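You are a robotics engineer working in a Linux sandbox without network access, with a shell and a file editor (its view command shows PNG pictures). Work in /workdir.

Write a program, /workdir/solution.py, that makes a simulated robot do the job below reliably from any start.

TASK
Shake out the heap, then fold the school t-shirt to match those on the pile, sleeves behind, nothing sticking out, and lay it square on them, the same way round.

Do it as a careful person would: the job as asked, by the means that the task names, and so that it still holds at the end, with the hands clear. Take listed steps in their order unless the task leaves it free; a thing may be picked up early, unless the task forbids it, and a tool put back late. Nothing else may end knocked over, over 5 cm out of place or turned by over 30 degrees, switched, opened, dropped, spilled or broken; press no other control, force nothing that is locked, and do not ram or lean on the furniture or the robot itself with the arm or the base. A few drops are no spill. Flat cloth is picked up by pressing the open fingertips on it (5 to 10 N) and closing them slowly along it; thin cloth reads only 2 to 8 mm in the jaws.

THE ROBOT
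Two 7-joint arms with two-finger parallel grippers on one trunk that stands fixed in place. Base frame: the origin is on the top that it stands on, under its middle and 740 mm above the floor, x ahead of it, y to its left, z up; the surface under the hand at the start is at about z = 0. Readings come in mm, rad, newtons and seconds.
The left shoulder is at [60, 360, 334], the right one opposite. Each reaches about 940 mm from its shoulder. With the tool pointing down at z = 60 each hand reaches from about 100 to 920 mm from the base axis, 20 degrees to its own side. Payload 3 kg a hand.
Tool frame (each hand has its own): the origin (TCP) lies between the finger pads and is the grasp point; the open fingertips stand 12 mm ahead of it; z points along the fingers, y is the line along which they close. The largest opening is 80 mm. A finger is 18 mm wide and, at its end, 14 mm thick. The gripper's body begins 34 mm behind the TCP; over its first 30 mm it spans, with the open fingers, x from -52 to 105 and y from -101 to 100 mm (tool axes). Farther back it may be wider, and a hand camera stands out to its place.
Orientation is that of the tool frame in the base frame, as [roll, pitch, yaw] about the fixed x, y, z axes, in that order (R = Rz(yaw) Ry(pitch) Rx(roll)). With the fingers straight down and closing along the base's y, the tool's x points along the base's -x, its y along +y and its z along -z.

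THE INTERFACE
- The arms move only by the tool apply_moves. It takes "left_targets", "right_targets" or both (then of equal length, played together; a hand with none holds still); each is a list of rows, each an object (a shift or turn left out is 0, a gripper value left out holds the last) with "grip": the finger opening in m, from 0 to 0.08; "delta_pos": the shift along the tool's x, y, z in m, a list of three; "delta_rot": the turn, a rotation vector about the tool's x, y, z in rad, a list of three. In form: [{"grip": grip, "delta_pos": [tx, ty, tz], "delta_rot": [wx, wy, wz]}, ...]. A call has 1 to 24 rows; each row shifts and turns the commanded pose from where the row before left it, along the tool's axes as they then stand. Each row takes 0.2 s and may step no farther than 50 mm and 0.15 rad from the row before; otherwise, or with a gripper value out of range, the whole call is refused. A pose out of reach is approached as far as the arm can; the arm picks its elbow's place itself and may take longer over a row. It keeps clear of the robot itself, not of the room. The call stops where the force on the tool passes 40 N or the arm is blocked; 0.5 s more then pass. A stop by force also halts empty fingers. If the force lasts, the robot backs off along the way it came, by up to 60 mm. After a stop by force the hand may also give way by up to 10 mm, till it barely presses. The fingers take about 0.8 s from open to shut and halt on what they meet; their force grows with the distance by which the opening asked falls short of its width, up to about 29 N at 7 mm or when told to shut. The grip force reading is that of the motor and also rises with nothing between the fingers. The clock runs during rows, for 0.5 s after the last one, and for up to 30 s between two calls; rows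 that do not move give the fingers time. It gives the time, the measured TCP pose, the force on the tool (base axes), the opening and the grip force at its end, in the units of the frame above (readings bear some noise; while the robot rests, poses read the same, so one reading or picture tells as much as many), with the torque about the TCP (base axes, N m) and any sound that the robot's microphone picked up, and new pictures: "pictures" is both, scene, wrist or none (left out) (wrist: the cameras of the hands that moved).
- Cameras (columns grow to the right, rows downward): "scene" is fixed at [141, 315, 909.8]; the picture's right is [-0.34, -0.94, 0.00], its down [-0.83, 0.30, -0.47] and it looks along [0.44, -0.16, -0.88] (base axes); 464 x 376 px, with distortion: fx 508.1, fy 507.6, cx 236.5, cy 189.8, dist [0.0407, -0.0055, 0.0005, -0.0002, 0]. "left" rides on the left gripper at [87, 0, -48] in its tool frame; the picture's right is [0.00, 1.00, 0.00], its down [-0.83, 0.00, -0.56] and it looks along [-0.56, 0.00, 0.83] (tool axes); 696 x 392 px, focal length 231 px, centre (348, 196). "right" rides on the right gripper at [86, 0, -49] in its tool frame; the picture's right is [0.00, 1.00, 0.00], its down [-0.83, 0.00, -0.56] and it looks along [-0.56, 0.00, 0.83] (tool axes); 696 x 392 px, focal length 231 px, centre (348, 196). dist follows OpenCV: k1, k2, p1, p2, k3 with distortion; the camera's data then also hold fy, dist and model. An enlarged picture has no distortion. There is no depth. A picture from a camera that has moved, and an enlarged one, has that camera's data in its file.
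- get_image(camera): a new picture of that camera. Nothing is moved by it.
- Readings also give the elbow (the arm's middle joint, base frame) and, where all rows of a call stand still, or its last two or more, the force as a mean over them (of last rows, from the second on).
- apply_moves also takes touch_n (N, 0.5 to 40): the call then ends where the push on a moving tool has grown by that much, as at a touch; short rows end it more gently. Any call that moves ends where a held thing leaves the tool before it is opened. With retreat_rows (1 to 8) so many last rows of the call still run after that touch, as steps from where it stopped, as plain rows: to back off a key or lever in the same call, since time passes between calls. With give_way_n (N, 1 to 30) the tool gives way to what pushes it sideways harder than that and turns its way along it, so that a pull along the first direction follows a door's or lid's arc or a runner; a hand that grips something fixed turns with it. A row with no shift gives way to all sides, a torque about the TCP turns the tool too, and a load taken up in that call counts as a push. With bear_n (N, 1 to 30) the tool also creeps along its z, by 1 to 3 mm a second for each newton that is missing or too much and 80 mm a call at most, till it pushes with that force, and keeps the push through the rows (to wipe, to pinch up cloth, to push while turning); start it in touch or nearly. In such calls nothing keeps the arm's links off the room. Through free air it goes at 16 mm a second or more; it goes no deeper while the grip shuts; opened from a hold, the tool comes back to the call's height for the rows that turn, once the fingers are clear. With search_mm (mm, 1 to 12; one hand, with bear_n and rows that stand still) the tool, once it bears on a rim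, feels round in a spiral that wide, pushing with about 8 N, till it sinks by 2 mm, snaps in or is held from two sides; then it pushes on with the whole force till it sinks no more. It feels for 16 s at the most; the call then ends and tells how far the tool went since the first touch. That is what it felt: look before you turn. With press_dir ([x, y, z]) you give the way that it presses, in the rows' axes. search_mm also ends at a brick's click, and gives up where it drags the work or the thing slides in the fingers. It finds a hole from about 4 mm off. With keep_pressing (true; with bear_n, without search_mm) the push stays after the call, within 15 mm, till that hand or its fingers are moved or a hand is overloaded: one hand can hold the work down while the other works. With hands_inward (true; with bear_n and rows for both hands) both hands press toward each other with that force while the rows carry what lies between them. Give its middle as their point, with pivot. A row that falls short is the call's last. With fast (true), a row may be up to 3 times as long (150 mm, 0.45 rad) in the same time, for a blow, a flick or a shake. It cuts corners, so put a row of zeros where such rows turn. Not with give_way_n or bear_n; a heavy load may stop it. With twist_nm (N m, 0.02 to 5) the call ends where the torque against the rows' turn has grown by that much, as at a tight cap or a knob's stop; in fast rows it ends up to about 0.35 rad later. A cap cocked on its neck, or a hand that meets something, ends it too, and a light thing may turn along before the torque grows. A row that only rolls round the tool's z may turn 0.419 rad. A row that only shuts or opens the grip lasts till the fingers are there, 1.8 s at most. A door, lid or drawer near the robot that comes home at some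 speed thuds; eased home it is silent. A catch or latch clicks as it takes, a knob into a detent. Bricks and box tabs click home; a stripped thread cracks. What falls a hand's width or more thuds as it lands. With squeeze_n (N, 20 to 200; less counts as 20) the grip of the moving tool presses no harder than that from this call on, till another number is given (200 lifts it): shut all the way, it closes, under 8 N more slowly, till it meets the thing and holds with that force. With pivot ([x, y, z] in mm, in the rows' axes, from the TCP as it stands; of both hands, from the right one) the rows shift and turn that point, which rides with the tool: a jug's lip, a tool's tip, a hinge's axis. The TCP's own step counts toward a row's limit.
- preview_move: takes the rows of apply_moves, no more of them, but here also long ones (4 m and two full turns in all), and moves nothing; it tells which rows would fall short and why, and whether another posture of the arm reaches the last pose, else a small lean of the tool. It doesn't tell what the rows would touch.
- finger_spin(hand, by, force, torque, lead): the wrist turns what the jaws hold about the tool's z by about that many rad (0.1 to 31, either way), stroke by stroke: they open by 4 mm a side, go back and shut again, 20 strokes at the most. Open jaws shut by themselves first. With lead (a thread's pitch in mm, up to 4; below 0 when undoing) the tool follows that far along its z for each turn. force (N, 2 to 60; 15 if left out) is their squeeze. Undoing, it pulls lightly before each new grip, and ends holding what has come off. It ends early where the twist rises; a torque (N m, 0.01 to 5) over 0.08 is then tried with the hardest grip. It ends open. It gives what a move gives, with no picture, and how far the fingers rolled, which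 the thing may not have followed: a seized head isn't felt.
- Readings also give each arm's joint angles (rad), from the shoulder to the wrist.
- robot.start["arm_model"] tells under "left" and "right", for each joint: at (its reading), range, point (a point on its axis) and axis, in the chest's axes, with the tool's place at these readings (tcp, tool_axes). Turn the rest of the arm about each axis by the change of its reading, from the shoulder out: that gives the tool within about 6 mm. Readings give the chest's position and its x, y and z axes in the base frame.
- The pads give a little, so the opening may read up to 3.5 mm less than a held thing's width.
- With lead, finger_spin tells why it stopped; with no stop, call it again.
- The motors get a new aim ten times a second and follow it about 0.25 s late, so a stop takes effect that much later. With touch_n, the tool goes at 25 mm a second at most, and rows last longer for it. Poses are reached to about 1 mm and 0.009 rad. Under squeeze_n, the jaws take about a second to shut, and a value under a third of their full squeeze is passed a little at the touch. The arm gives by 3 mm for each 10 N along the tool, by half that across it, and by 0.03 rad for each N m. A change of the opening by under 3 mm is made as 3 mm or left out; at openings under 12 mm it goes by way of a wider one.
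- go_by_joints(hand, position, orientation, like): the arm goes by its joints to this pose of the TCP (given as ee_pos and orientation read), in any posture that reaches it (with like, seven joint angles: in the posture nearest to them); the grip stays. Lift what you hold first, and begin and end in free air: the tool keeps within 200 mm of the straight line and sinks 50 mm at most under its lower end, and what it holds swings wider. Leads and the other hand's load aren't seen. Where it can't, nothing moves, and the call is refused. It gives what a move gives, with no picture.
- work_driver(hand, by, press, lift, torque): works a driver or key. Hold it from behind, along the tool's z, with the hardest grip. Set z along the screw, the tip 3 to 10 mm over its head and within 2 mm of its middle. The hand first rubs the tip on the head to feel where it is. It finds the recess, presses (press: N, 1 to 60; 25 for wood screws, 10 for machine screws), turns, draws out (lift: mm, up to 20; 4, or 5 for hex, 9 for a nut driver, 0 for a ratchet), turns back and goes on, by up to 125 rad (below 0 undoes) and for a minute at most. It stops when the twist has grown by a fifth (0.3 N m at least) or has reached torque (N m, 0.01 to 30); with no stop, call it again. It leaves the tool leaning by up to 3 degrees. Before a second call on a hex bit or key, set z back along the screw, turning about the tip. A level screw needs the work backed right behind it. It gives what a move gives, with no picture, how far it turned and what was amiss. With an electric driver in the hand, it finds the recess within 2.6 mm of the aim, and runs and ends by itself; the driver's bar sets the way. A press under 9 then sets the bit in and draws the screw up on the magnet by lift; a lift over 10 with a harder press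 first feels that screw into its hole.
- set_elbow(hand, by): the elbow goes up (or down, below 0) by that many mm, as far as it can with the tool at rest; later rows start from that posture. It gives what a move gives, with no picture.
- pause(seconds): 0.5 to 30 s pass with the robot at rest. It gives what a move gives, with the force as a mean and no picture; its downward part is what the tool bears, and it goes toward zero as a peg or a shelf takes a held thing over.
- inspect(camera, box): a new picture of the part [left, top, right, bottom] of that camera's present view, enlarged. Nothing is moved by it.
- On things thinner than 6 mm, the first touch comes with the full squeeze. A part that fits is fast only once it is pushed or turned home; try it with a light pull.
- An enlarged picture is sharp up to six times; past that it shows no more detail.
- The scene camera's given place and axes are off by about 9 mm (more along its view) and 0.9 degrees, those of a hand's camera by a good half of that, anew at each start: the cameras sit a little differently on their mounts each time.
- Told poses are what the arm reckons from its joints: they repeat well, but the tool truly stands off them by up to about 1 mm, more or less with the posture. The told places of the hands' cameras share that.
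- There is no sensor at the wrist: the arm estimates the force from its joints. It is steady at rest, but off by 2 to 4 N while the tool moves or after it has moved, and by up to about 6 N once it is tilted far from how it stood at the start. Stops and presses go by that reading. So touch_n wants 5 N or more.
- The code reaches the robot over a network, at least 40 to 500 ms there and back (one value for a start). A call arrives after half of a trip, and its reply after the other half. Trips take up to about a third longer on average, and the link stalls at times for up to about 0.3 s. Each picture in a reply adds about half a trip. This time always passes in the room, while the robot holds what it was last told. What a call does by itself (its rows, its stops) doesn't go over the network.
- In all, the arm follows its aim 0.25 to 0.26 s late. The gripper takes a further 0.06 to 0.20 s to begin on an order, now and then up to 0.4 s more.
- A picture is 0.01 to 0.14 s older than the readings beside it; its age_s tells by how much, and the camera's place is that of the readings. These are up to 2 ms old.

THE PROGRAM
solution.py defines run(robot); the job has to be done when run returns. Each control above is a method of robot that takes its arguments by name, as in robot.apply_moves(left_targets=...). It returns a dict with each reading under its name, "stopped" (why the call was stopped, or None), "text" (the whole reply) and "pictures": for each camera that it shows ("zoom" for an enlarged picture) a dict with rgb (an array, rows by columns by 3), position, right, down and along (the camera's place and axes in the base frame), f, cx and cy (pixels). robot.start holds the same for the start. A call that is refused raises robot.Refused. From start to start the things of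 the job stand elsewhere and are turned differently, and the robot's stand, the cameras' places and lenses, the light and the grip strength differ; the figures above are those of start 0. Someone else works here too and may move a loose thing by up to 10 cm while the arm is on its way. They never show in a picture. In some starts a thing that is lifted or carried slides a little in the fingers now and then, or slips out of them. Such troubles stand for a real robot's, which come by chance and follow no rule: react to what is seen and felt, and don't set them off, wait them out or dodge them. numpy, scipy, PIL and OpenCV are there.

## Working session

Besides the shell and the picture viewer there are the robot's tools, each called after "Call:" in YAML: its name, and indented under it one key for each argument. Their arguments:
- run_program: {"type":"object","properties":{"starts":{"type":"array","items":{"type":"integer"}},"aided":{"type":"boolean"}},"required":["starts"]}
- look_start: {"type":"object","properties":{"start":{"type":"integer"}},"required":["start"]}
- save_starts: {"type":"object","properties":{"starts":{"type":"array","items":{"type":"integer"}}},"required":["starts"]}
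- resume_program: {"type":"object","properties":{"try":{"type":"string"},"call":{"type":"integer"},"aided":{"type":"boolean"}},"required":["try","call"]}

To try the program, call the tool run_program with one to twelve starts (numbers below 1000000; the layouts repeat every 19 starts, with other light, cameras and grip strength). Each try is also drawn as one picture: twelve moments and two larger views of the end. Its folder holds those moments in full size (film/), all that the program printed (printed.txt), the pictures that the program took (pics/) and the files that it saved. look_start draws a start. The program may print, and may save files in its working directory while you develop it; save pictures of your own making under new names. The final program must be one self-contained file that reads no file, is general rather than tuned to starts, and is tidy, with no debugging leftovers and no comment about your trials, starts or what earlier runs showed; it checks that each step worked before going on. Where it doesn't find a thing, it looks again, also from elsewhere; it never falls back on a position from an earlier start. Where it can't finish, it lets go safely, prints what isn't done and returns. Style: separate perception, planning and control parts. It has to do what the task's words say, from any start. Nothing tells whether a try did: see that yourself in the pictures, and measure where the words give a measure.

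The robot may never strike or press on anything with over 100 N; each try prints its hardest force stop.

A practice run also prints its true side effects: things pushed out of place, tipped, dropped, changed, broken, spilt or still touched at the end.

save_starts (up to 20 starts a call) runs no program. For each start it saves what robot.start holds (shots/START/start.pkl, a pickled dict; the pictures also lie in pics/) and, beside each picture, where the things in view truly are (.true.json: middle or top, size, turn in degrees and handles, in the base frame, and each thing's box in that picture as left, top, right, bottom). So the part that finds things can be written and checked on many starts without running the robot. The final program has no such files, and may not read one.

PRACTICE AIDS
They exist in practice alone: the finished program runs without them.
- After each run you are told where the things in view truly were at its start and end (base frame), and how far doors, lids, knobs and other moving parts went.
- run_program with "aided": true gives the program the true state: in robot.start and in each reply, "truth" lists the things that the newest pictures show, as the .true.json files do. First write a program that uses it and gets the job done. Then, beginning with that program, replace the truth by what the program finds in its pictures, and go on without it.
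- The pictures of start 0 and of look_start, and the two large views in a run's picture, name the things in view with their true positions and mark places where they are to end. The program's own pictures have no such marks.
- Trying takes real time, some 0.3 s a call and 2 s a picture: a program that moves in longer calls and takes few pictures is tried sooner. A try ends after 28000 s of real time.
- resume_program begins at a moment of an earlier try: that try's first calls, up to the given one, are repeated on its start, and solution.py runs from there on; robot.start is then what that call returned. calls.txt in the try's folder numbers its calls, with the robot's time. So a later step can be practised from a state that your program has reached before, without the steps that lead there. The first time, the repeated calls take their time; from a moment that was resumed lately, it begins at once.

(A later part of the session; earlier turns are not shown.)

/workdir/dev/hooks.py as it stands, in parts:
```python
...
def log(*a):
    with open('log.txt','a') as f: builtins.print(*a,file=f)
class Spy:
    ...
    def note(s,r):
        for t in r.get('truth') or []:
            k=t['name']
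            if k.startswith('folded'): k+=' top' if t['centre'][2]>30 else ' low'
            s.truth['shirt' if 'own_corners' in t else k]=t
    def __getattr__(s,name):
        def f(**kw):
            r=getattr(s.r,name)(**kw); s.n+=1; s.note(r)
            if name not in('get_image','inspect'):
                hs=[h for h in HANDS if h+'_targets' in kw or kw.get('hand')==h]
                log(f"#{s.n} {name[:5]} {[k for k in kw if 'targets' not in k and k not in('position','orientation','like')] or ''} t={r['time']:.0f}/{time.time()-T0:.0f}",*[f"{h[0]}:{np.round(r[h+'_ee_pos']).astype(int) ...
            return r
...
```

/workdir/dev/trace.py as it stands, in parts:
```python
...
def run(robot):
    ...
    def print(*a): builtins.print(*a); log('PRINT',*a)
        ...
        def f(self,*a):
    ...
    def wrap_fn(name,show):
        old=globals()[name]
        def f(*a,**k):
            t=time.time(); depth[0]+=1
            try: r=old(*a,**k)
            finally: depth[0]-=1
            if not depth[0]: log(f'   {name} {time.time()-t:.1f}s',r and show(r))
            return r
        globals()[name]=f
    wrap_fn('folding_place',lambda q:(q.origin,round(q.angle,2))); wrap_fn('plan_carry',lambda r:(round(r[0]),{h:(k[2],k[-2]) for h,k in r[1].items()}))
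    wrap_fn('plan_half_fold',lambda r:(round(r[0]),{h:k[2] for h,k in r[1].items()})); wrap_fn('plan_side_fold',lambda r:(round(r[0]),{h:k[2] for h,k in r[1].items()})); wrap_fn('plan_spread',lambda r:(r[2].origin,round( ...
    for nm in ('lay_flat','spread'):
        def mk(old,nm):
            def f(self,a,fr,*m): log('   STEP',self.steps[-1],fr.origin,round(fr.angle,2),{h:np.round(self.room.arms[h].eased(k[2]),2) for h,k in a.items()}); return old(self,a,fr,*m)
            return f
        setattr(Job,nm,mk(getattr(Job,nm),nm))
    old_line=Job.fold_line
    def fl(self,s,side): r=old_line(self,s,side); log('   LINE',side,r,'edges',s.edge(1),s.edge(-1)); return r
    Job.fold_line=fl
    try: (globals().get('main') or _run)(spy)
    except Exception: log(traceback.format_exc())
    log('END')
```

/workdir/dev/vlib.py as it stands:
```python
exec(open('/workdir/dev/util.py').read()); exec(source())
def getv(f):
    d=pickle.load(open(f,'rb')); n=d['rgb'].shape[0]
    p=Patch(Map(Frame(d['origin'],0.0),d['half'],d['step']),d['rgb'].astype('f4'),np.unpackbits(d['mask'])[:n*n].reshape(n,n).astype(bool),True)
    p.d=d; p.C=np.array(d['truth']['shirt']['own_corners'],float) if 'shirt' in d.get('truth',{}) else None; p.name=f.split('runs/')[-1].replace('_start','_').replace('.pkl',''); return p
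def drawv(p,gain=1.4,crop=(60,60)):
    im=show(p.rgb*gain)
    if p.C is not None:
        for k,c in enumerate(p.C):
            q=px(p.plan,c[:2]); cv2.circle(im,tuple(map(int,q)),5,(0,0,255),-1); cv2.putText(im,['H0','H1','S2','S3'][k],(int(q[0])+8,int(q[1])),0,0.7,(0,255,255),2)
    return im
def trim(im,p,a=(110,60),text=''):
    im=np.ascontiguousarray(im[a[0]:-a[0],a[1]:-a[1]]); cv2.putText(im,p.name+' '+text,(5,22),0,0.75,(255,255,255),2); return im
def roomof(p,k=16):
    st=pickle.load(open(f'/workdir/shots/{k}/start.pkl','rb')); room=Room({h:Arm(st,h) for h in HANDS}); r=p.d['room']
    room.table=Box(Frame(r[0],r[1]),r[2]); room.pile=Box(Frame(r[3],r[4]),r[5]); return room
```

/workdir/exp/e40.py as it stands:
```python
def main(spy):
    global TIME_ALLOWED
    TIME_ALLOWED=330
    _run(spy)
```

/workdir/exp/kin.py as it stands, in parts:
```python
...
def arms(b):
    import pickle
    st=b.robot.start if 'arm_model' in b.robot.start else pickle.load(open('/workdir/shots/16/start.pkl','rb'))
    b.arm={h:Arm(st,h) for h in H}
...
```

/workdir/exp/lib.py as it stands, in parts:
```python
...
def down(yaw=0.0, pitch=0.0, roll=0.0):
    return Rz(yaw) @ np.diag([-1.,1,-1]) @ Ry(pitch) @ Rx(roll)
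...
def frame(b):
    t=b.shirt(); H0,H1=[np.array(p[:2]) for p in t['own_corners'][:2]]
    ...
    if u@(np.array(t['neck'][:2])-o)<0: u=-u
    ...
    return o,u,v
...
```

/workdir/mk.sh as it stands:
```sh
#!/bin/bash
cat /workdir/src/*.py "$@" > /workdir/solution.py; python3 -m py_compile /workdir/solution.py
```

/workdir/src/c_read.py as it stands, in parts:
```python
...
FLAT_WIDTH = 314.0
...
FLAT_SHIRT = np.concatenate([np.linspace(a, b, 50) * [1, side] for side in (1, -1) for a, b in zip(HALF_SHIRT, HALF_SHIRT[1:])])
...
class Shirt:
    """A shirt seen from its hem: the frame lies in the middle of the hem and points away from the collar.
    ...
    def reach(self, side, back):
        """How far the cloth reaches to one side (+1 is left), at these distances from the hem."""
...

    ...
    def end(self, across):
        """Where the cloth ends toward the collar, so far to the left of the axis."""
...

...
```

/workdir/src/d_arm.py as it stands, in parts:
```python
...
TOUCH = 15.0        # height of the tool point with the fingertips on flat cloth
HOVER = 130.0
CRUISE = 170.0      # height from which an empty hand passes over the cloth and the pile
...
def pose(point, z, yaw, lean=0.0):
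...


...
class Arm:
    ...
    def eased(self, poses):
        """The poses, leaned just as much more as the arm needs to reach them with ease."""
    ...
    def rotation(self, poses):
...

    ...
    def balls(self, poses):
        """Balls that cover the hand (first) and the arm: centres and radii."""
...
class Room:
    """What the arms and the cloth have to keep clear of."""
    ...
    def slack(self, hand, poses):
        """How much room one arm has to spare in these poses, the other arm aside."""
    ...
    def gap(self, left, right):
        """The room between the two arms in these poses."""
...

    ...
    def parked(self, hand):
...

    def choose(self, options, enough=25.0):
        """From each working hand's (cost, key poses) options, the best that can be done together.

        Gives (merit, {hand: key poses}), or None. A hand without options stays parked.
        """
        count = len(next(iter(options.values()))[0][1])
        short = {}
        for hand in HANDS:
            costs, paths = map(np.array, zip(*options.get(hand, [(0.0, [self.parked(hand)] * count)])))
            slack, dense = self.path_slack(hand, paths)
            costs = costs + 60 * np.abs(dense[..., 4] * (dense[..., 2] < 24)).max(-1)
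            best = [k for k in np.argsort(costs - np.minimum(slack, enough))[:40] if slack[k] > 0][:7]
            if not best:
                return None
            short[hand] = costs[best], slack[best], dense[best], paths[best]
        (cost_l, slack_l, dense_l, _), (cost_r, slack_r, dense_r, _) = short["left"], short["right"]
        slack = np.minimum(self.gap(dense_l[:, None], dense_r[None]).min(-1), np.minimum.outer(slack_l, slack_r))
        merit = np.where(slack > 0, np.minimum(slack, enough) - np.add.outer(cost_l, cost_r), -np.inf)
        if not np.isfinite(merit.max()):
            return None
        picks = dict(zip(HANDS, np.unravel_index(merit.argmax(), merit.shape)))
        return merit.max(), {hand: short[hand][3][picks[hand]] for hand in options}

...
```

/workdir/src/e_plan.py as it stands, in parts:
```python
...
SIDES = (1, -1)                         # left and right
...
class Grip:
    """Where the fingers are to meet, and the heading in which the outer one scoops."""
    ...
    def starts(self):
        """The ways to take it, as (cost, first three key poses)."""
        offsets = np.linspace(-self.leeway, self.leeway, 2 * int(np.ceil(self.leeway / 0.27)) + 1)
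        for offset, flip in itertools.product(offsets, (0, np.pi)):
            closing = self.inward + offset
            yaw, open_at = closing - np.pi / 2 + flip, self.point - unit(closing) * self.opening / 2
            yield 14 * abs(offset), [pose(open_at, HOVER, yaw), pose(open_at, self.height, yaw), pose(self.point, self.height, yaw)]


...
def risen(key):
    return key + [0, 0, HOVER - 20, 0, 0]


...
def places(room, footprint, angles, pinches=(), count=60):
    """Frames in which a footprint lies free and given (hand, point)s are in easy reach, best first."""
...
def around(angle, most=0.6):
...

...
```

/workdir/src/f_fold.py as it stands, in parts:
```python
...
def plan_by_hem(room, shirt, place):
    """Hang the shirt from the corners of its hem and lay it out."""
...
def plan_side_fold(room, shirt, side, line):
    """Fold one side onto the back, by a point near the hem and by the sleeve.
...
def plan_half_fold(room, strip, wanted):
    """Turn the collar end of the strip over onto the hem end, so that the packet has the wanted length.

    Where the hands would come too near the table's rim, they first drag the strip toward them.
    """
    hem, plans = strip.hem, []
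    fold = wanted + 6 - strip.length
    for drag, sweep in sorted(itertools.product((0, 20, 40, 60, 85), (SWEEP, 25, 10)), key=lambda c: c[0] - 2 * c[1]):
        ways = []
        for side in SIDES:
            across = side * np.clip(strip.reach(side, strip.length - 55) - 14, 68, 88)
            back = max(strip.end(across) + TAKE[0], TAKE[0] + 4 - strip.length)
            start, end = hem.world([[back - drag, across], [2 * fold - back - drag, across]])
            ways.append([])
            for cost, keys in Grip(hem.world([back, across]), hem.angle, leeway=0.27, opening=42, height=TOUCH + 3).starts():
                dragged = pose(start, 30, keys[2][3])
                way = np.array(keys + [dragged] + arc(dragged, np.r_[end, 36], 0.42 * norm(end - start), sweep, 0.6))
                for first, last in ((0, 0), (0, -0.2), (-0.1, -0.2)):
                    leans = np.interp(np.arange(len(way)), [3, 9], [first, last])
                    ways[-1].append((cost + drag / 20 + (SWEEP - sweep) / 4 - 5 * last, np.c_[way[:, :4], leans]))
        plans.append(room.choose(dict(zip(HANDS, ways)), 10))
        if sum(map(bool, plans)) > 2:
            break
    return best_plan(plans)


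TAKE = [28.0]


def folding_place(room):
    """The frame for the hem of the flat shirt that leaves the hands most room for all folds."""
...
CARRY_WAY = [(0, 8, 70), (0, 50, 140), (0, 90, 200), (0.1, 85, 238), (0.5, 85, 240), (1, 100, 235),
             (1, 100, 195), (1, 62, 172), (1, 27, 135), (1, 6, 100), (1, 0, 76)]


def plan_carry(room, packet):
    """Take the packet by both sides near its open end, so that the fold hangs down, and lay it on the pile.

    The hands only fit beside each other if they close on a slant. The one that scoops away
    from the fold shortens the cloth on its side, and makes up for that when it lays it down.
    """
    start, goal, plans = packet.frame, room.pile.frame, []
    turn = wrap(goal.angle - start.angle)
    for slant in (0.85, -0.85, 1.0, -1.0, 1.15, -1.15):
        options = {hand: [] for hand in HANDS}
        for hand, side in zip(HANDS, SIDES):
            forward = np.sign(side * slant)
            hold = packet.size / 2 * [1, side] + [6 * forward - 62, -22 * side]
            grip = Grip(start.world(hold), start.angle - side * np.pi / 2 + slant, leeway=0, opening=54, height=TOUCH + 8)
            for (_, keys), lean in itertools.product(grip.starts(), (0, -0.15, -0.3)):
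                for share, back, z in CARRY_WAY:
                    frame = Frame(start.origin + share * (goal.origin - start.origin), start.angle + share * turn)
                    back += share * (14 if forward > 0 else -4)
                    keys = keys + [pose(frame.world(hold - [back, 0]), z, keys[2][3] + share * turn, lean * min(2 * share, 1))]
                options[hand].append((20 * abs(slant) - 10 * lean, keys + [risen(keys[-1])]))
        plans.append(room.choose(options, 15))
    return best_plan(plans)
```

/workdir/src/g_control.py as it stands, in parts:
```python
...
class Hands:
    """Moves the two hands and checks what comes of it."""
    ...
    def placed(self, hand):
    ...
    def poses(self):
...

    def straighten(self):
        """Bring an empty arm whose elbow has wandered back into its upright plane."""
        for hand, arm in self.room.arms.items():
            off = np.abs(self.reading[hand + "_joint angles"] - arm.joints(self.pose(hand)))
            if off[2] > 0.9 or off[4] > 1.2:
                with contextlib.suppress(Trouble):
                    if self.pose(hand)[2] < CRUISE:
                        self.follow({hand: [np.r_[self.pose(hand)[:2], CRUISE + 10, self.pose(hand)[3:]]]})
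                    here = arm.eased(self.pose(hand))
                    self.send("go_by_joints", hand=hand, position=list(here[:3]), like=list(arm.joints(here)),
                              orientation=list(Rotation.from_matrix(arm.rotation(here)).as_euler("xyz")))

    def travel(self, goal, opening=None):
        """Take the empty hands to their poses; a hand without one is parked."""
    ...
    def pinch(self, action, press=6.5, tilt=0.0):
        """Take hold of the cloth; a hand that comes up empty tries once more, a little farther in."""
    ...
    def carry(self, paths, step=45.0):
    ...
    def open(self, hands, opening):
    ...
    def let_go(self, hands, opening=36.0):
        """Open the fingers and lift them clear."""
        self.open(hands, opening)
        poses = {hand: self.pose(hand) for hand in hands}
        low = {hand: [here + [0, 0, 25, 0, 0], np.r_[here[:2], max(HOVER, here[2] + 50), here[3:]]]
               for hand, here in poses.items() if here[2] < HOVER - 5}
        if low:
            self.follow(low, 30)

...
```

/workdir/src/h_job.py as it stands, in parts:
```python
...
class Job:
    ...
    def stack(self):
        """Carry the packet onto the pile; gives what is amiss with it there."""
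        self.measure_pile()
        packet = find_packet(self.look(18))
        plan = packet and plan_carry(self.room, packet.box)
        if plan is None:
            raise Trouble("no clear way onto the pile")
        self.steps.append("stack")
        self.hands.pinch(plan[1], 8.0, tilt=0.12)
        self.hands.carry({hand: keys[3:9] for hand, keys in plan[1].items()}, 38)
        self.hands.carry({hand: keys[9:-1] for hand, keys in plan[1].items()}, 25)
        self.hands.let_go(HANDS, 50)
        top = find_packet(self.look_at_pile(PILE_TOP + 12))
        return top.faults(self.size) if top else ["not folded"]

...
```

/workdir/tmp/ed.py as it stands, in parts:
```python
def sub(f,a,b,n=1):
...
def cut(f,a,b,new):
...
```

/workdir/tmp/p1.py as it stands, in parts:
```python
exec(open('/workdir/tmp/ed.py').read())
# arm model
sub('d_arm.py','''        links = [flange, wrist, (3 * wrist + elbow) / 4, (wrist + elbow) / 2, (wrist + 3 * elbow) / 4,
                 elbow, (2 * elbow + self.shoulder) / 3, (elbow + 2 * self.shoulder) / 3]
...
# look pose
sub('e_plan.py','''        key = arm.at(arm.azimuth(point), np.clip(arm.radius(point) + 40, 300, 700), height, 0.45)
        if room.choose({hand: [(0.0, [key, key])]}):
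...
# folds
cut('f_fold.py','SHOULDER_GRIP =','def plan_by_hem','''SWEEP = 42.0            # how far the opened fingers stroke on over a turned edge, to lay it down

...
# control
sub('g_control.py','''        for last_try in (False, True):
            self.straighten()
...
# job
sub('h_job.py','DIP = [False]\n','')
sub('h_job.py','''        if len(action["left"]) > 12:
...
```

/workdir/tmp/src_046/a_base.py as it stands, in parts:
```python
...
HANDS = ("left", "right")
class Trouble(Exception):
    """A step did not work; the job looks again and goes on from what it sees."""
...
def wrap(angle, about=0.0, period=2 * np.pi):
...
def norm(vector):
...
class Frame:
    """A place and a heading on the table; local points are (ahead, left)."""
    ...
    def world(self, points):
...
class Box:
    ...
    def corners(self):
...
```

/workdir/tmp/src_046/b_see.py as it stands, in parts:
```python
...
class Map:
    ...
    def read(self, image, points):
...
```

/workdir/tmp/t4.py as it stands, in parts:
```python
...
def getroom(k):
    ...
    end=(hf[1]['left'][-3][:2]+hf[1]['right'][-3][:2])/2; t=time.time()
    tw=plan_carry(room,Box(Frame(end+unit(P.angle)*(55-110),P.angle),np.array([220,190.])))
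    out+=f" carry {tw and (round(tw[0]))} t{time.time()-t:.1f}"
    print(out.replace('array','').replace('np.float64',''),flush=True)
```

```bash
cd /workdir; cut -c1-420 runs/047_start12/log.txt
```

```text
#1 apply  t=274/5 l:[505  88 310] F[ 1  0 -1] w80.0 q r:[540 -82 308] F[ 1 -1 -1] w80.0 q 
#2 apply  t=275/6 l:[506  89 131] F[ 1 -1 -2] w80.0 q r:[539 -83 129] F[1 0 0] w80.0 q 
pile 0 slant 0.85 leans (0, 0) gap -67 8
   1.2s ['stopped', 'text', 'right hand would fall short', 'truth', 'pictures'] right hand would fall short: row 11, 12 (row 11: the arm would meet the robot's body; short by 50.0 mm and 0.105 rad; another posture of the arm reaches the last pose)
pile 0 slant 0.85 leans (-0.25, 0) gap -37 11
   1.0s  right hand would fall short: row 13 (row 13: the arm would meet the other arm; short by 17.0 mm and 0.0 rad; another posture of the arm reaches the last pose)
pile 0 slant 0.85 leans (-0.45, 0) gap -5 11
   1.1s  right hand would fall short: row 13 (row 13: the arm would meet the other arm; short by 11.0 mm and 0.0 rad; another posture of the arm reaches the last pose)
pile 0 slant 0.85 leans (-0.25, 0.2) gap -28 8
   1.0s  every row is in reach
pile 12 slant 0.85 leans (0, 0) gap -62 7
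   0.2s  every row is in reach
pile 12 slant 0.85 leans (-0.25, 0) gap -42 11
   0.3s  every row is in reach
pile 12 slant 0.85 leans (-0.45, 0) gap -15 8
   0.3s  every row is in reach
pile 12 slant 0.85 leans (-0.25, 0.2) gap -39 8
   0.7s  every row is in reach
pile 5 slant 0.85 leans (0, 0) gap -61 8
   1.4s  right hand would fall short: row 11 (row 11: the arm would meet the robot's body; short by 43.0 mm and 0.087 rad; another posture of the arm reaches the last pose)
pile 5 slant 0.85 leans (-0.25, 0) gap -22 11
   1.2s  right hand would fall short: row 13 (row 13: the arm would meet the other arm; short by 14.0 mm and 0.0 rad; another posture of the arm reaches the last pose)
pile 5 slant 0.85 leans (-0.45, 0) gap 9 13
   0.3s  every row is in reach
pile 5 slant 0.85 leans (-0.25, 0.2) gap -18 13
   1.1s  left hand would fall short: row 13 (row 13: the arm would meet the other arm; short by 14.0 mm and 0.0 rad; another posture of the arm reaches the last pose)
pile 6 slant 0.85 leans (0, 0) gap -83 8
   0.9s  left hand would fall short: row 8, 9, 10 (row 8: the arm would meet the other arm; short by 84.0 mm and 0.035 rad; another posture of the arm reaches the last pose)
pile 6 slant 0.85 leans (-0.25, 0) gap -38 10
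   1.0s  left hand would fall short: row 12 (row 12: the arm would meet the other arm; short by 11.0 mm and 0.0 rad; another posture of the arm reaches the last pose)
pile 6 slant 0.85 leans (-0.45, 0) gap -3 10
   1.0s  every row is in reach
pile 6 slant 0.85 leans (-0.25, 0.2) gap -25 8
   0.9s  left hand would fall short: row 12 (row 12: the arm would meet the other arm; short by 11.0 mm and 0.0 rad; another posture of the arm reaches the last pose)
pile 8 slant 0.85 leans (0, 0) gap -92 7
   1.6s  left hand would fall short: row 8, 9, 10 (row 8: the arm would meet the other arm; short by 174.0 mm and 0.209 rad; another posture of the arm reaches the last pose) | right hand would fall short: row 9 (row 9: the arm would meet the other arm; short by 31.0 mm and 0.0 rad; another posture of the arm reaches the last pose)
pile 8 slant 0.85 leans (-0.25, 0) gap -71 8
   1.3s  left hand would fall short: row 8 (row 8: the arm would meet the other arm; short by 79.0 mm and 0.052 rad; another posture of the arm reaches the last pose) | right hand would fall short: row 9 (row 9: the arm would meet the other arm; short by 31.0 mm and 0.0 rad; another posture of the arm reaches the last pose)
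pile 8 slant 0.85 leans (-0.45, 0) gap -47 8
   1.3s  left hand would fall short: row 8 (row 8: the arm would meet the other arm; short by 37.0 mm and 0.035 rad; another posture of the arm reaches the last pose) | right hand would fall short: row 9 (row 9: the arm would meet the other arm; short by 21.0 mm and 0.0 rad; another posture of the arm reaches the last pose)
pile 8 slant 0.85 leans (-0.25, 0.2) gap -44 8
   1.2s  left hand would fall short: row 8 (row 8: the arm would meet the other arm; short by 53.0 mm and 0.035 rad; another posture of the arm reaches the last pose) | right hand would fall short: row 8 (row 8: the arm would meet the other arm; short by 35.0 mm and 0.035 rad; another posture of the arm reaches the last pose)
#3 apply  t=280/27 l:[533  90 130] F[ 0 -1 -1] w80.0 q r:[513 -83 130] F[1 0 0] w80.0 q 
pile 0 slant -0.85 leans (0, 0) gap -67 8
   1.0s  right hand would fall short: row 11 (row 11: the arm would meet the robot's body; short by 41.0 mm and 0.087 rad; another posture of the arm reaches the last pose)
pile 0 slant -0.85 leans (-0.25, 0) gap -34 12
   1.2s  right hand would fall short: row 13 (row 13: the arm would meet the other arm; short by 15.0 mm and 0.0 rad; another posture of the arm reaches the last pose)
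pile 0 slant -0.85 leans (-0.45, 0) gap -5 12
   0.2s  every row is in reach
pile 0 slant -0.85 leans (-0.25, 0.2) gap -23 8
   0.9s  every row is in reach
pile 12 slant -0.85 leans (0, 0) gap -62 7
   0.7s  every row is in reach
pile 12 slant -0.85 leans (-0.25, 0) gap -38 11
   0.6s  every row is in reach
pile 12 slant -0.85 leans (-0.45, 0) gap -11 8
   0.6s  every row is in reach
pile 12 slant -0.85 leans (-0.25, 0.2) gap -35 8
   0.5s  every row is in reach
pile 5 slant -0.85 leans (0, 0) gap -58 8
   1.0s  right hand would fall short: row 11 (row 11: the arm would meet the robot's body; short by 32.0 mm and 0.07 rad; another posture of the arm reaches the last pose)
pile 5 slant -0.85 leans (-0.25, 0) gap -19 11
   0.9s  right hand would fall short: row 13 (row 13: the arm would meet the other arm; short by 6.0 mm and 0.0 rad; another posture of the arm reaches the last pose)
pile 5 slant -0.85 leans (-0.45, 0) gap 10 13
   0.2s  every row is in reach
pile 5 slant -0.85 leans (-0.25, 0.2) gap -17 13
   0.9s  left hand would fall short: row 13 (row 13: the arm would meet the other arm; short by 14.0 mm and 0.0 rad; another posture of the arm reaches the last pose)
pile 6 slant -0.85 leans (0, 0) gap -80 8
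   1.1s  right hand would fall short: row 11 (row 11: the arm would meet the robot's body; short by 49.0 mm and 0.07 rad; another posture of the arm reaches the last pose)
pile 6 slant -0.85 leans (-0.25, 0) gap -33 10
   1.0s  right hand would fall short: row 12 (row 12: the arm would meet the other arm; short by 22.0 mm and 0.0 rad; another posture of the arm reaches the last pose)
pile 6 slant -0.85 leans (-0.45, 0) gap 0 10
   0.2s  every row is in reach
pile 6 slant -0.85 leans (-0.25, 0.2) gap -21 8
   0.9s  left hand would fall short: row 12 (row 12: the arm would meet the other arm; short by 11.0 mm and 0.0 rad; another posture of the arm reaches the last pose)
pile 8 slant -0.85 leans (0, 0) gap -91 7
   1.6s  left hand would fall short: row 8, 9 (row 8: the arm would meet the other arm; short by 16.0 mm and 0.017 rad; another posture of the arm reaches the last pose) | right hand would fall short: row 9 (row 9: the arm would meet the other arm; short by 11.0 mm and 0.0 rad; another posture of the arm reaches the last pose)
pile 8 slant -0.85 leans (-0.25, 0) gap -69 8
   0.9s  left hand would fall short: row 8 (row 8: the arm would meet the other arm; short by 133.0 mm and 0.105 rad; another posture of the arm reaches the last pose)
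pile 8 slant -0.85 leans (-0.45, 0) gap -45 8
   1.0s  left hand would fall short: row 8 (row 8: the arm would meet the other arm; short by 36.0 mm and 0.035 rad; another posture of the arm reaches the last pose)
pile 8 slant -0.85 leans (-0.25, 0.2) gap -44 8
   1.4s  left hand would fall short: row 8 (row 8: the arm would meet the other arm; short by 13.0 mm and 0.017 rad; another posture of the arm reaches the last pose) | right hand would fall short: row 8 (row 8: the arm would meet the other arm; short by 13.0 mm and 0.017 rad; another posture of the arm reaches the last pose)
END
```

```bash
cd /workdir; cat > tmp/t9.py <<'E'
exec(open('/workdir/tmp/t4.py').read().split("if __name__")[0])
room=getroom(12)
for l,r in (((316,26,215),(543,-54,130)),((287,56,208),(490,15,224)),((324,18,210),(546,-42,180)),((352,254,244),(520,158,248))):
    print([round(float(room.gap(room.arms['left'].eased(np.r_[l,y,0.]),room.arms['right'].eased(np.r_[r,0,0.])))) for y in (0,1.5,3)])
for k in (12,4,2,3,7):
    room=getroom(k)
    def shirt_at(hem, ahead):
        return Shirt(None, Frame(hem.world([ahead, 0]), hem.angle), FLAT_WIDTH)
    planners = [lambda hem: plan_by_hem(room, shirt_at(hem, 0), hem),
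                lambda hem: plan_side_fold(room, shirt_at(hem, 0), -1, (90, 90)),
                lambda hem: plan_side_fold(room, shirt_at(hem, 0), 1, (90, 90)),
                lambda hem: plan_half_fold(room, shirt_at(hem, -15), 220)]
    pinches = [("left", (0, 135)), ("right", (0, -135)), ("left", (-400, 78)), ("right", (-400, -78))]
    print(k,room.pile.frame.origin,room.table.corners().round().tolist(),room.table.frame.angle)
    for hem in places(room, FLAT_SHIRT[::25], around(0.0, 0.3), pinches, count=8):
        print('  ',hem.origin,round(hem.angle,2),[(p:=f(hem)) and round(p[0]) for f in planners])
E
python3 tmp/t9.py
```

```text
[-1, -20, -22]
[-20, -20, -20]
[-16, -16, -16]
[6, 6, 5]
12 [ 300.5 -490.7] [[674.0, 382.0], [-144.0, 390.0], [-154.0, -761.0], [664.0, -768.0]] -0.008726646259971549
   [561.7  -0. ] 0.0 [6, None, 3, -3]
   [531.7  -0. ] 0.0 [6, None, 4, None]
   [543.8 -52.6] -0.15 [-3, None, -4, -11]
   [543.8  52.6] 0.15 [-14, None, None, -11]
   [ 535.4 -104.4] -0.3 [None, 5, 0, None]
   [535.4 104.4] 0.3 [None, None, None, None]
   [501.7  -0. ] 0.0 [4, None, None, None]
   [471.7  -0. ] 0.0 [4, None, None, None]
4 [ 298.1 -291.6] [[670.0, 535.0], [-148.0, 542.0], [-158.0, -567.0], [660.0, -574.0]] -0.008726646259971549
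   [475.4 119.4] 0.3 [0, None, None, None]
   [456.7  -0. ] 0.0 [4, None, None, None]
   [576.7  30. ] 0.0 [-1, None, 15, -8]
   [531.7  15. ] 0.0 [5, None, 4, None]
   [498.8  67.6] 0.15 [4, None, None, None]
   [348.8  52.6] 0.15 [4, None, None, None]
   [558.8  82.6] 0.15 [2, None, 11, -8]
   [535.4 134.4] 0.3 [-5, None, None, -8]
2 [ 313.4 -306.8] [[663.0, 564.0], [-143.0, 571.0], [-153.0, -559.0], [653.0, -566.0]] -0.008726646259971549
   [456.7  -0. ] 0.0 [4, None, None, None]
   [351.7  -0. ] 0.0 [-15, None, None, None]
   [348.8  52.6] 0.15 [6, None, None, None]
   [558.8  82.6] 0.15 [9, None, 11, -9]
   [535.4 134.4] 0.3 [0, None, None, -10]
   [453.8  67.6] 0.15 [10, None, None, None]
   [591.7  30. ] 0.0 [-9, None, 15, -12]
   [381.7  -0. ] 0.0 [None, None, None, None]
3 [ 286.6 -309.1] [[671.0, 516.0], [-141.0, 523.0], [-151.0, -572.0], [662.0, -579.0]] -0.008726646259971549
   [486.7  -0. ] 0.0 [4, None, None, None]
   [546.7  15. ] 0.0 [4, None, 15, None]
   [505.4 119.4] 0.3 [-8, None, None, None]
   [576.7  30. ] 0.0 [-2, None, 15, -8]
   [456.7  -0. ] 0.0 [4, None, None, None]
   [528.8  67.6] 0.15 [3, None, None, None]
   [543.8 -37.6] -0.15 [-4, None, 15, -13]
   [516.7  -0. ] 0.0 [4, None, None, None]
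7 [ 306.7 -317.7] [[668.0, 504.0], [-146.0, 497.0], [-137.0, -614.0], [677.0, -606.0]] 0.00872664625997166
   [535.4 119.4] 0.3 [-5, None, None, None]
   [561.7  15. ] 0.0 [6, None, 15, -6]
   [558.8  67.6] 0.15 [0, None, 10, -2]
   [558.8 -37.6] -0.15 [-1, None, 15, -11]
   [486.7  -0. ] 0.0 [4, None, None, None]
   [591.7  15. ] 0.0 [-7, None, 15, 2]
   [505.4 119.4] 0.3 [-8, None, None, None]
   [528.8  67.6] 0.15 [3, None, None, None]
```

```bash
cd /workdir; cat > tmp/t10.py <<'E'
exec(open('/workdir/tmp/t4.py').read().split("if __name__")[0])
room=getroom(12)
for f in sorted(glob.glob('/workdir/runs/0[34][0789]_start*/log.txt')):
    L=open(f).read().split('\n')
    for i,l in enumerate(L):
        if ('plan_side_fold' in l or 'plan_half_fold' in l) and 'None' not in l and L[i+1].startswith('#'):
            try: d=eval(l[l.index('('):].replace('array','np.array'))[1]
            except Exception as e: continue
            j=i+1; rest=[]
            while j<len(L) and not L[j].startswith('LOOK'): rest.append(L[j]); j+=1
            bad=[x[x.index('row'):][:90] for x in rest if 'row ' in x]
            q=[x for x in rest[:8] if 'q[' in x]
            # end pose
            k=[n for n,x in enumerate(rest) if 'bear_n' in x]
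            P={h:room.arms[h].eased(d[h]) for h in HANDS}; g2=None
            if k and k[-1]+1<len(rest):
                m=re.findall(r'[lr]:\[([^\]]*)\]',rest[k[-1]+1])
                if len(m)==2: g2=round(float(room.gap(*[room.arms[h].eased(np.r_[[float(v) for v in s.split()],d[h][3:]]) for h,s in zip(HANDS,m)])))
            g=round(float(room.gap(P['left'],P['right'])))
            if min(g,g2 or 99)<25 or bad: print(f.split('/')[-2],l.split()[0][5:9],d['left'][:2],d['right'][:2],'gap',g,g2,'swivel' if q else '',bad[:1])
E
python3 tmp/t10.py
```

```text
040_start10 half [207.1  74.5] [246.7 -44.9] gap 18 12 swivel []
040_start2 half [211.5 144.2] [228.    1.3] gap 38 54  ['row 7 (left hand): the arm was blocked (arm near the other arm); the commanded pose is now']
040_start5 side [ 221.8 -162. ] [ 545.8 -131.2] gap 22 60  ['row 6 (row 6: the arm would meet the other arm; short by 25.0 mm and 0.122 rad)']
040_start6 side [ 220.7 -168.9] [ 550.8 -127.6] gap 21 47 swivel ['row 6 (row 6: the arm would meet the other arm; short by 15.0 mm and 0.07 rad)']
040_start7 side [ 198.2 -125.2] [524.2 -87.8] gap 25 61 swivel ['row 4 (row 4: the arm would meet the other arm; short by 15.0 mm and 0.035 rad)']
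```

```bash
cd /workdir; cat > tmp/t11.py <<'E'
exec(open('/workdir/tmp/t4.py').read().split("if __name__")[0])
old=Room.gap
for k,P in ((12,(561.7,0,0)),(4,(576.7,30,0)),(4,(558.8,82.6,0.15)),(7,(561.7,15,0)),(0,(591.7,0,0))):
    room=getroom(k); S=Shirt(None,Frame(np.array(P[:2]),P[2]),314)
    Room.gap=lambda s,a,b: old(s,a,b)+30
    pl=plan_side_fold(room,S,-1,(90,90)); Room.gap=old
    if not pl: print(k,None); continue
    d={h:room.arms[h].eased(pl[1][h]) for h in HANDS}
    print(k,P,round(pl[0]),d['left'][2],d['right'][2]); print('  gap',room.gap(d['left'],d['right']).round()); print('  L',room.slack('left',d['left']).round()); print('  R',room.slack('right',d['right']).round())
    i=room.gap(d['left'],d['right']).argmin()
    (a,radii),(b,_)=room.arms['left'].balls(d['left'][i]),room.arms['right'].balls(d['right'][i]); G=norm(a[:,None]-b[None])-radii[:,None]-radii; u,v=np.unravel_index(G.argmin(),G.shape); print('  balls',u,v,a[u],b[v],G.min())
E
python3 tmp/t11.py
```

```text
12 (561.7, 0, 0) 6 [ 244.7 -187.4   15.    -0.2    0. ] [ 541.7 -133.    15.     0.     0. ]
  gap [-22.  -4.  -5. -13. -13.  -3.  13.  19.  29.  40.  50.  60.  52.]
  L [17. 17. 14.  8. 15. 22. 27. 30. 30. 28. 22. 27. 41.]
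  R [56. 56. 56. 56. 56. 56. 56. 56. 56. 56. 57. 57. 57.]
  balls 8 9 [ 272.3 -104.1  337. ] [ 373.3 -156.5  407.2] 1.7258965499074463
4 None
4 None
7 None
0 (591.7, 0, 0) 12 [ 571.7 -133.    15.     3.1    0. ] [ 274.7 -187.4   15.     0.5    0. ]
  gap [ 87. 135. 143. 121. 109. 113.  99.  86.  79.  77.  82.  76.  56.]
  L [21. 21. 21. 21. 21. 21. 21. 21. 21. 21. 21. 21. 21.]
  R [49. 18. 25. 42. 61. 65. 66. 70. 74. 68. 67. 57. 53.]
  balls 11 6 [391.2 156.6 463. ] [274.7  49.4 354. ] 72.22082864670196
```

```bash
cd /workdir; cat > tmp/p2.py <<'E'
exec(open('/workdir/tmp/ed.py').read())
sub('d_arm.py','def choose(self, options, enough=25.0):','def choose(self, options, enough=25.0, give=18.0):')
sub('d_arm.py','''        Gives (merit, {hand: key poses}), or None. A hand without options stays parked.
''','''        Gives (merit, {hand: key poses}), or None. A hand without options stays parked.
        The arms may overlap by the give, as the robot then swings its elbows aside.
''')
sub('d_arm.py','merit = np.where(slack > 0,','merit = np.where(slack > -give,')
sub('e_plan.py','pose(open_at, HOVER, yaw), pose(open_at, self.height, yaw)','pose(open_at, self.height + HOVER, yaw), pose(open_at, self.height, yaw)')
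sub('e_plan.py','return key + [0, 0, HOVER - 20, 0, 0]','return key + [0, 0, HOVER, 0, 0]')
sub('d_arm.py','HOVER = 130.0','HOVER = 75.0        # how far above its grip a hand waits')
sub('g_control.py','''        low = {hand: [here + [0, 0, 25, 0, 0], np.r_[here[:2], max(HOVER, here[2] + 50), here[3:]]]
               for hand, here in poses.items() if here[2] < HOVER - 5}
''','''        low = {hand: [here + [0, 0, 25, 0, 0], risen(here)] for hand, here in poses.items() if here[2] < CRUISE - 45}
''')
cut('f_fold.py','def plan_carry',None,'''def plan_carry(room, packet):
    """Ways to take the packet by both sides near its open end, so that the fold hangs down, and lay it on the pile; best first.

    The hands only fit beside each other if they close on a slant. The one that scoops away
    from the fold shortens the cloth on its side, and makes up for that when it lays it down.
    Over the pile they lean apart, to make room for the arms.
    """
    start, goal, plans = packet.frame, room.pile.frame, []
    turn = wrap(goal.angle - start.angle)
    for slant, swing, leans in itertools.product((0.85, -0.85, 1.05, -1.05), (0.95, 0.72), CARRY_LEANS):
        options = {}
        for hand, side, lean in zip(HANDS, SIDES, leans):
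            forward = np.sign(side * slant)
            hold = packet.size / 2 * [1, side] + [6 * forward - 62, -22 * side]
            grip = Grip(start.world(hold), start.angle - side * np.pi / 2 + slant, leeway=0, opening=54, height=TOUCH + 8)
            options[hand] = []
            for _, keys in grip.starts():
                for share, back, z in CARRY_WAY:
                    frame = Frame(start.origin + share * (goal.origin - start.origin), start.angle + share * turn)
                    back = swing * back + share * (14 if forward > 0 else -4)
                    keys.append(pose(frame.world(hold - [back, 0]), z + 12 * share * abs(lean), keys[2][3] + share * turn, lean * min(2 * share, 1)))
                options[hand].append((25 * abs(slant) + 35 * abs(lean) - 25 * swing, keys + [risen(keys[-1])]))
        plans.append(room.choose(options, 5, give=60))
    return [action for _, action in sorted(filter(None, plans), key=lambda plan: -plan[0])]
''')
sub('f_fold.py','''(1, 6, 100), (1, 0, 76)]
''','''(1, 6, 100), (1, 0, 76)]
CARRY_LEANS = [(0, 0), (-0.25, 0), (-0.25, 0.2), (-0.45, 0), (-0.45, 0.25), (-0.6, 0.4)]
''')
sub('f_fold.py','TAKE = [28.0]\n\n\n','')
sub('f_fold.py','back = max(strip.end(across) + TAKE[0], TAKE[0] + 4 - strip.length)','back = max(strip.end(across), 4 - strip.length) + 28')
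sub('g_control.py','''    def straighten(self):''','''    def could_follow(self, paths):
        """Whether the robot itself finds these key poses in reach."""
        rows = {}
        for hand, path in paths.items():
            arm = self.room.arms[hand]
            keys, (position, turn) = arm.eased(path), self.placed(hand)
            turns = np.concatenate([[turn], arm.rotation(keys)])
            spins = Rotation.from_matrix(turns[:-1].transpose(0, 2, 1) @ turns[1:]).as_rotvec()
            rows[hand + "_targets"] = [{"delta_pos": list(shift @ start / 1000), "delta_rot": list(spin)}
                                       for start, shift, spin in zip(turns, np.diff([position, *keys[:, :3]], axis=0), spins)]
        try:
            return "fall short" not in self.robot.preview_move(**rows)["text"]
        except self.robot.Refused:
            return False

    def first_in_reach(self, actions):
        """Go to the start of one action after the other, till the robot could do all of it."""
        for action in actions:
            if any(norm((self.pose(hand) - keys[0])[:3]) > 30 or abs(wrap(self.pose(hand)[3] - keys[0][3])) > 0.3 for hand, keys in action.items()):
                self.travel({hand: keys[0] for hand, keys in action.items()})
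            if self.could_follow({hand: keys[:-1] for hand, keys in action.items()}):
                return action
        raise Trouble("the arms are in each other's way")

    def straighten(self):''')
sub('h_job.py','''        plan = packet and plan_carry(self.room, packet.box)
        if plan is None:
            raise Trouble("no clear way onto the pile")
        self.steps.append("stack")
        self.hands.pinch(plan[1], 8.0, tilt=0.12)
        self.hands.carry({hand: keys[3:9] for hand, keys in plan[1].items()}, 38)
        self.hands.carry({hand: keys[9:-1] for hand, keys in plan[1].items()}, 25)
        self.hands.let_go(HANDS, 50)
''','''        action = self.hands.first_in_reach(plan_carry(self.room, packet.box) if packet else [])
        self.steps.append("stack")
        self.hands.pinch(action, 8.0, tilt=0.12)
        self.hands.carry({hand: keys[3:9] for hand, keys in action.items()}, 38)
        self.hands.carry({hand: keys[9:-1] for hand, keys in action.items()}, 25)
        self.hands.let_go(HANDS, 44)
''')
s=open('/workdir/dev/trace.py').read()
s=s.replace("wrap_fn('plan_carry',lambda r:(round(r[0]),{h:(k[2],k[-2]) for h,k in r[1].items()}))","wrap_fn('plan_carry',len)")
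s=s.replace("    old_line=","""    old_cf=Hands.could_follow
    def cf(self,paths): r=old_cf(self,paths); log('   PREVIEW',r,{h:(np.round(k[2],2).tolist(),np.round(k[8],2).tolist()) for h,k in paths.items()}); return r
    Hands.could_follow=cf
    old_line=""")
open('/workdir/dev/trace.py','w').write(s)
s=open('/workdir/dev/hooks.py').read()
s=s.replace("r=getattr(s.r,name)(**kw); s.n+=1; s.note(r)\n","r=getattr(s.r,name)(**kw); s.n+=1; s.note(r)\n            if name=='preview_move': log('   ',r['text'][:300].replace('\\n','|')); return r\n")
open('/workdir/dev/hooks.py','w').write(s)
s=open('/workdir/tmp/t4.py').read()
s=s.replace("""out+=f" carry {tw and (round(tw[0]))} t""","""out+=f" carry {len(tw)} {[(round(a['left'][2][3],1),round(a['left'][-2][4],2),round(a['right'][-2][4],2),round(float(room.gap(*[room.arms[h].eased(a[h]) for h in HANDS]).min()))) for a in tw[:2]]} t""")
open('/workdir/tmp/t4.py','w').write(s)
E
python3 tmp/p2.py; grep -n HOVER src/*.py; (python3 tmp/t4.py 0 2 3 4 5 6 & python3 tmp/t4.py 7 8 9 10 12 13; wait)
```

```text
src/d_arm.py:8:HOVER = 75.0        # how far above its grip a hand waits
src/e_plan.py:27:            yield 14 * abs(offset), [pose(open_at, self.height + HOVER, yaw), pose(open_at, self.height, yaw), pose(self.point, self.height, yaw)]
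src/e_plan.py:44:    return key + [0, 0, HOVER, 0, 0]
0 rim 725 place [591.7  -0. ] 0.00 free 118 t3.7 folds [15, 12, 6, 9] half [182.2  88. ]->[557.1  88. ] carry 42 [((-0.8), (-0.45), (0.0), 2), ((-2.3), (-0.45), (0.0), 0)] t0.3
7 rim 677 place [561.7  45. ] 0.00 free 39 t7.5 folds [15, -15, -10, 4] half [132.2 133. ]->[507.1 133. ] carry 48 [((-2.3), (-0.45), (0.0), 22), ((-0.8), (-0.45), (0.0), 22)] t0.4
2 rim 663 place [573.8 112.6] 0.15 free 32 t7.9 folds [15, -2, -24, -3] half [ 91.5 128.7]->[462.3 184.7] carry 48 [((-0.7), (-0.25), (0.0), -1), ((-0.7), (-0.45), (0.0), 22)] t0.4
8 rim 665 place [561.7  -0. ] 0.00 free 88 t7.5 folds [15, 3, -3, 3] half [132.2  88. ]->[507.1  88. ] carry 7 [((-4.0), (-0.45), (0.0), -43), ((-4.0), (-0.45), (0.25), -35)] t0.2
9 rim 725 place [603.8  82.6] 0.15 free 70 t3.9 folds [15, 10, 4, 3] half [146.3 102.5]->[517.  158.5] carry 48 [((-2.1), (-0.45), (0.0), 15), ((-0.7), (-0.45), (0.0), 18)] t0.3
3 rim 671 place [546.7  45. ] 0.00 free 35 t7.4 folds [15, -14, -18, 2] half [137.2 133. ]->[512.1 133. ] carry 44 [((-2.3), (-0.45), (0.0), 22), ((-0.8), (-0.45), (0.0), 20)] t0.3
10 rim 715 place [565.4 149.4] 0.30 free 53 t5.8 folds [8, 5, 1, 2] half [129.1 106.5]->[487.3 217.3] carry 48 [((-0.5), (-0.25), (0.0), -1), ((-2.0), (-0.45), (0.0), 16)] t0.3
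4 rim 670 place [546.7  45. ] 0.00 free 21 t7.5 folds [15, -15, -19, 2] half [137.2 133. ]->[512.1 133. ] carry 48 [((-2.3), (-0.45), (0.0), 22), ((-0.8), (-0.45), (0.0), 15)] t0.3
5 rim 715 place [588.8 -52.6] -0.15 free 42 t4.0 folds [15, 3, 5, 5] half [177.3  98.6]->[548.1  42.6] carry 48 [((-2.4), (-0.45), (0.0), 13), ((-1.0), (-0.45), (0.0), 16)] t0.4
12 rim 674 place [543.8 -52.6] -0.15 free 81 t10.2 folds [-5, 2, -1, -3] half [132.3  98.6]->[503.1  42.6] carry 48 [((-1.0), (-0.45), (0.25), 2), ((-2.4), (-0.45), (0.25), 2)] t0.4
6 rim 713 place [576.7  -0. ] 0.00 free 84 t4.2 folds [15, 4, 6, 9] half [167.2  88. ]->[542.1  88. ] carry 40 [((-0.8), (-0.45), (0.0), 5), ((-2.3), (-0.45), (0.0), 2)] t0.4
13 rim 675 place [573.8  97.6] 0.15 free 57 t9.2 folds [15, 10, -12, -4] half [ 91.5 113.7]->[462.3 169.7] carry 48 [((-2.1), (-0.45), (0.0), 7), ((-0.7), (-0.45), (0.0), 22)] t0.3
```

```bash
cd /workdir; ./mk.sh dev/hooks.py dev/trace.py exp/e40.py
```

```text
(no output)
```

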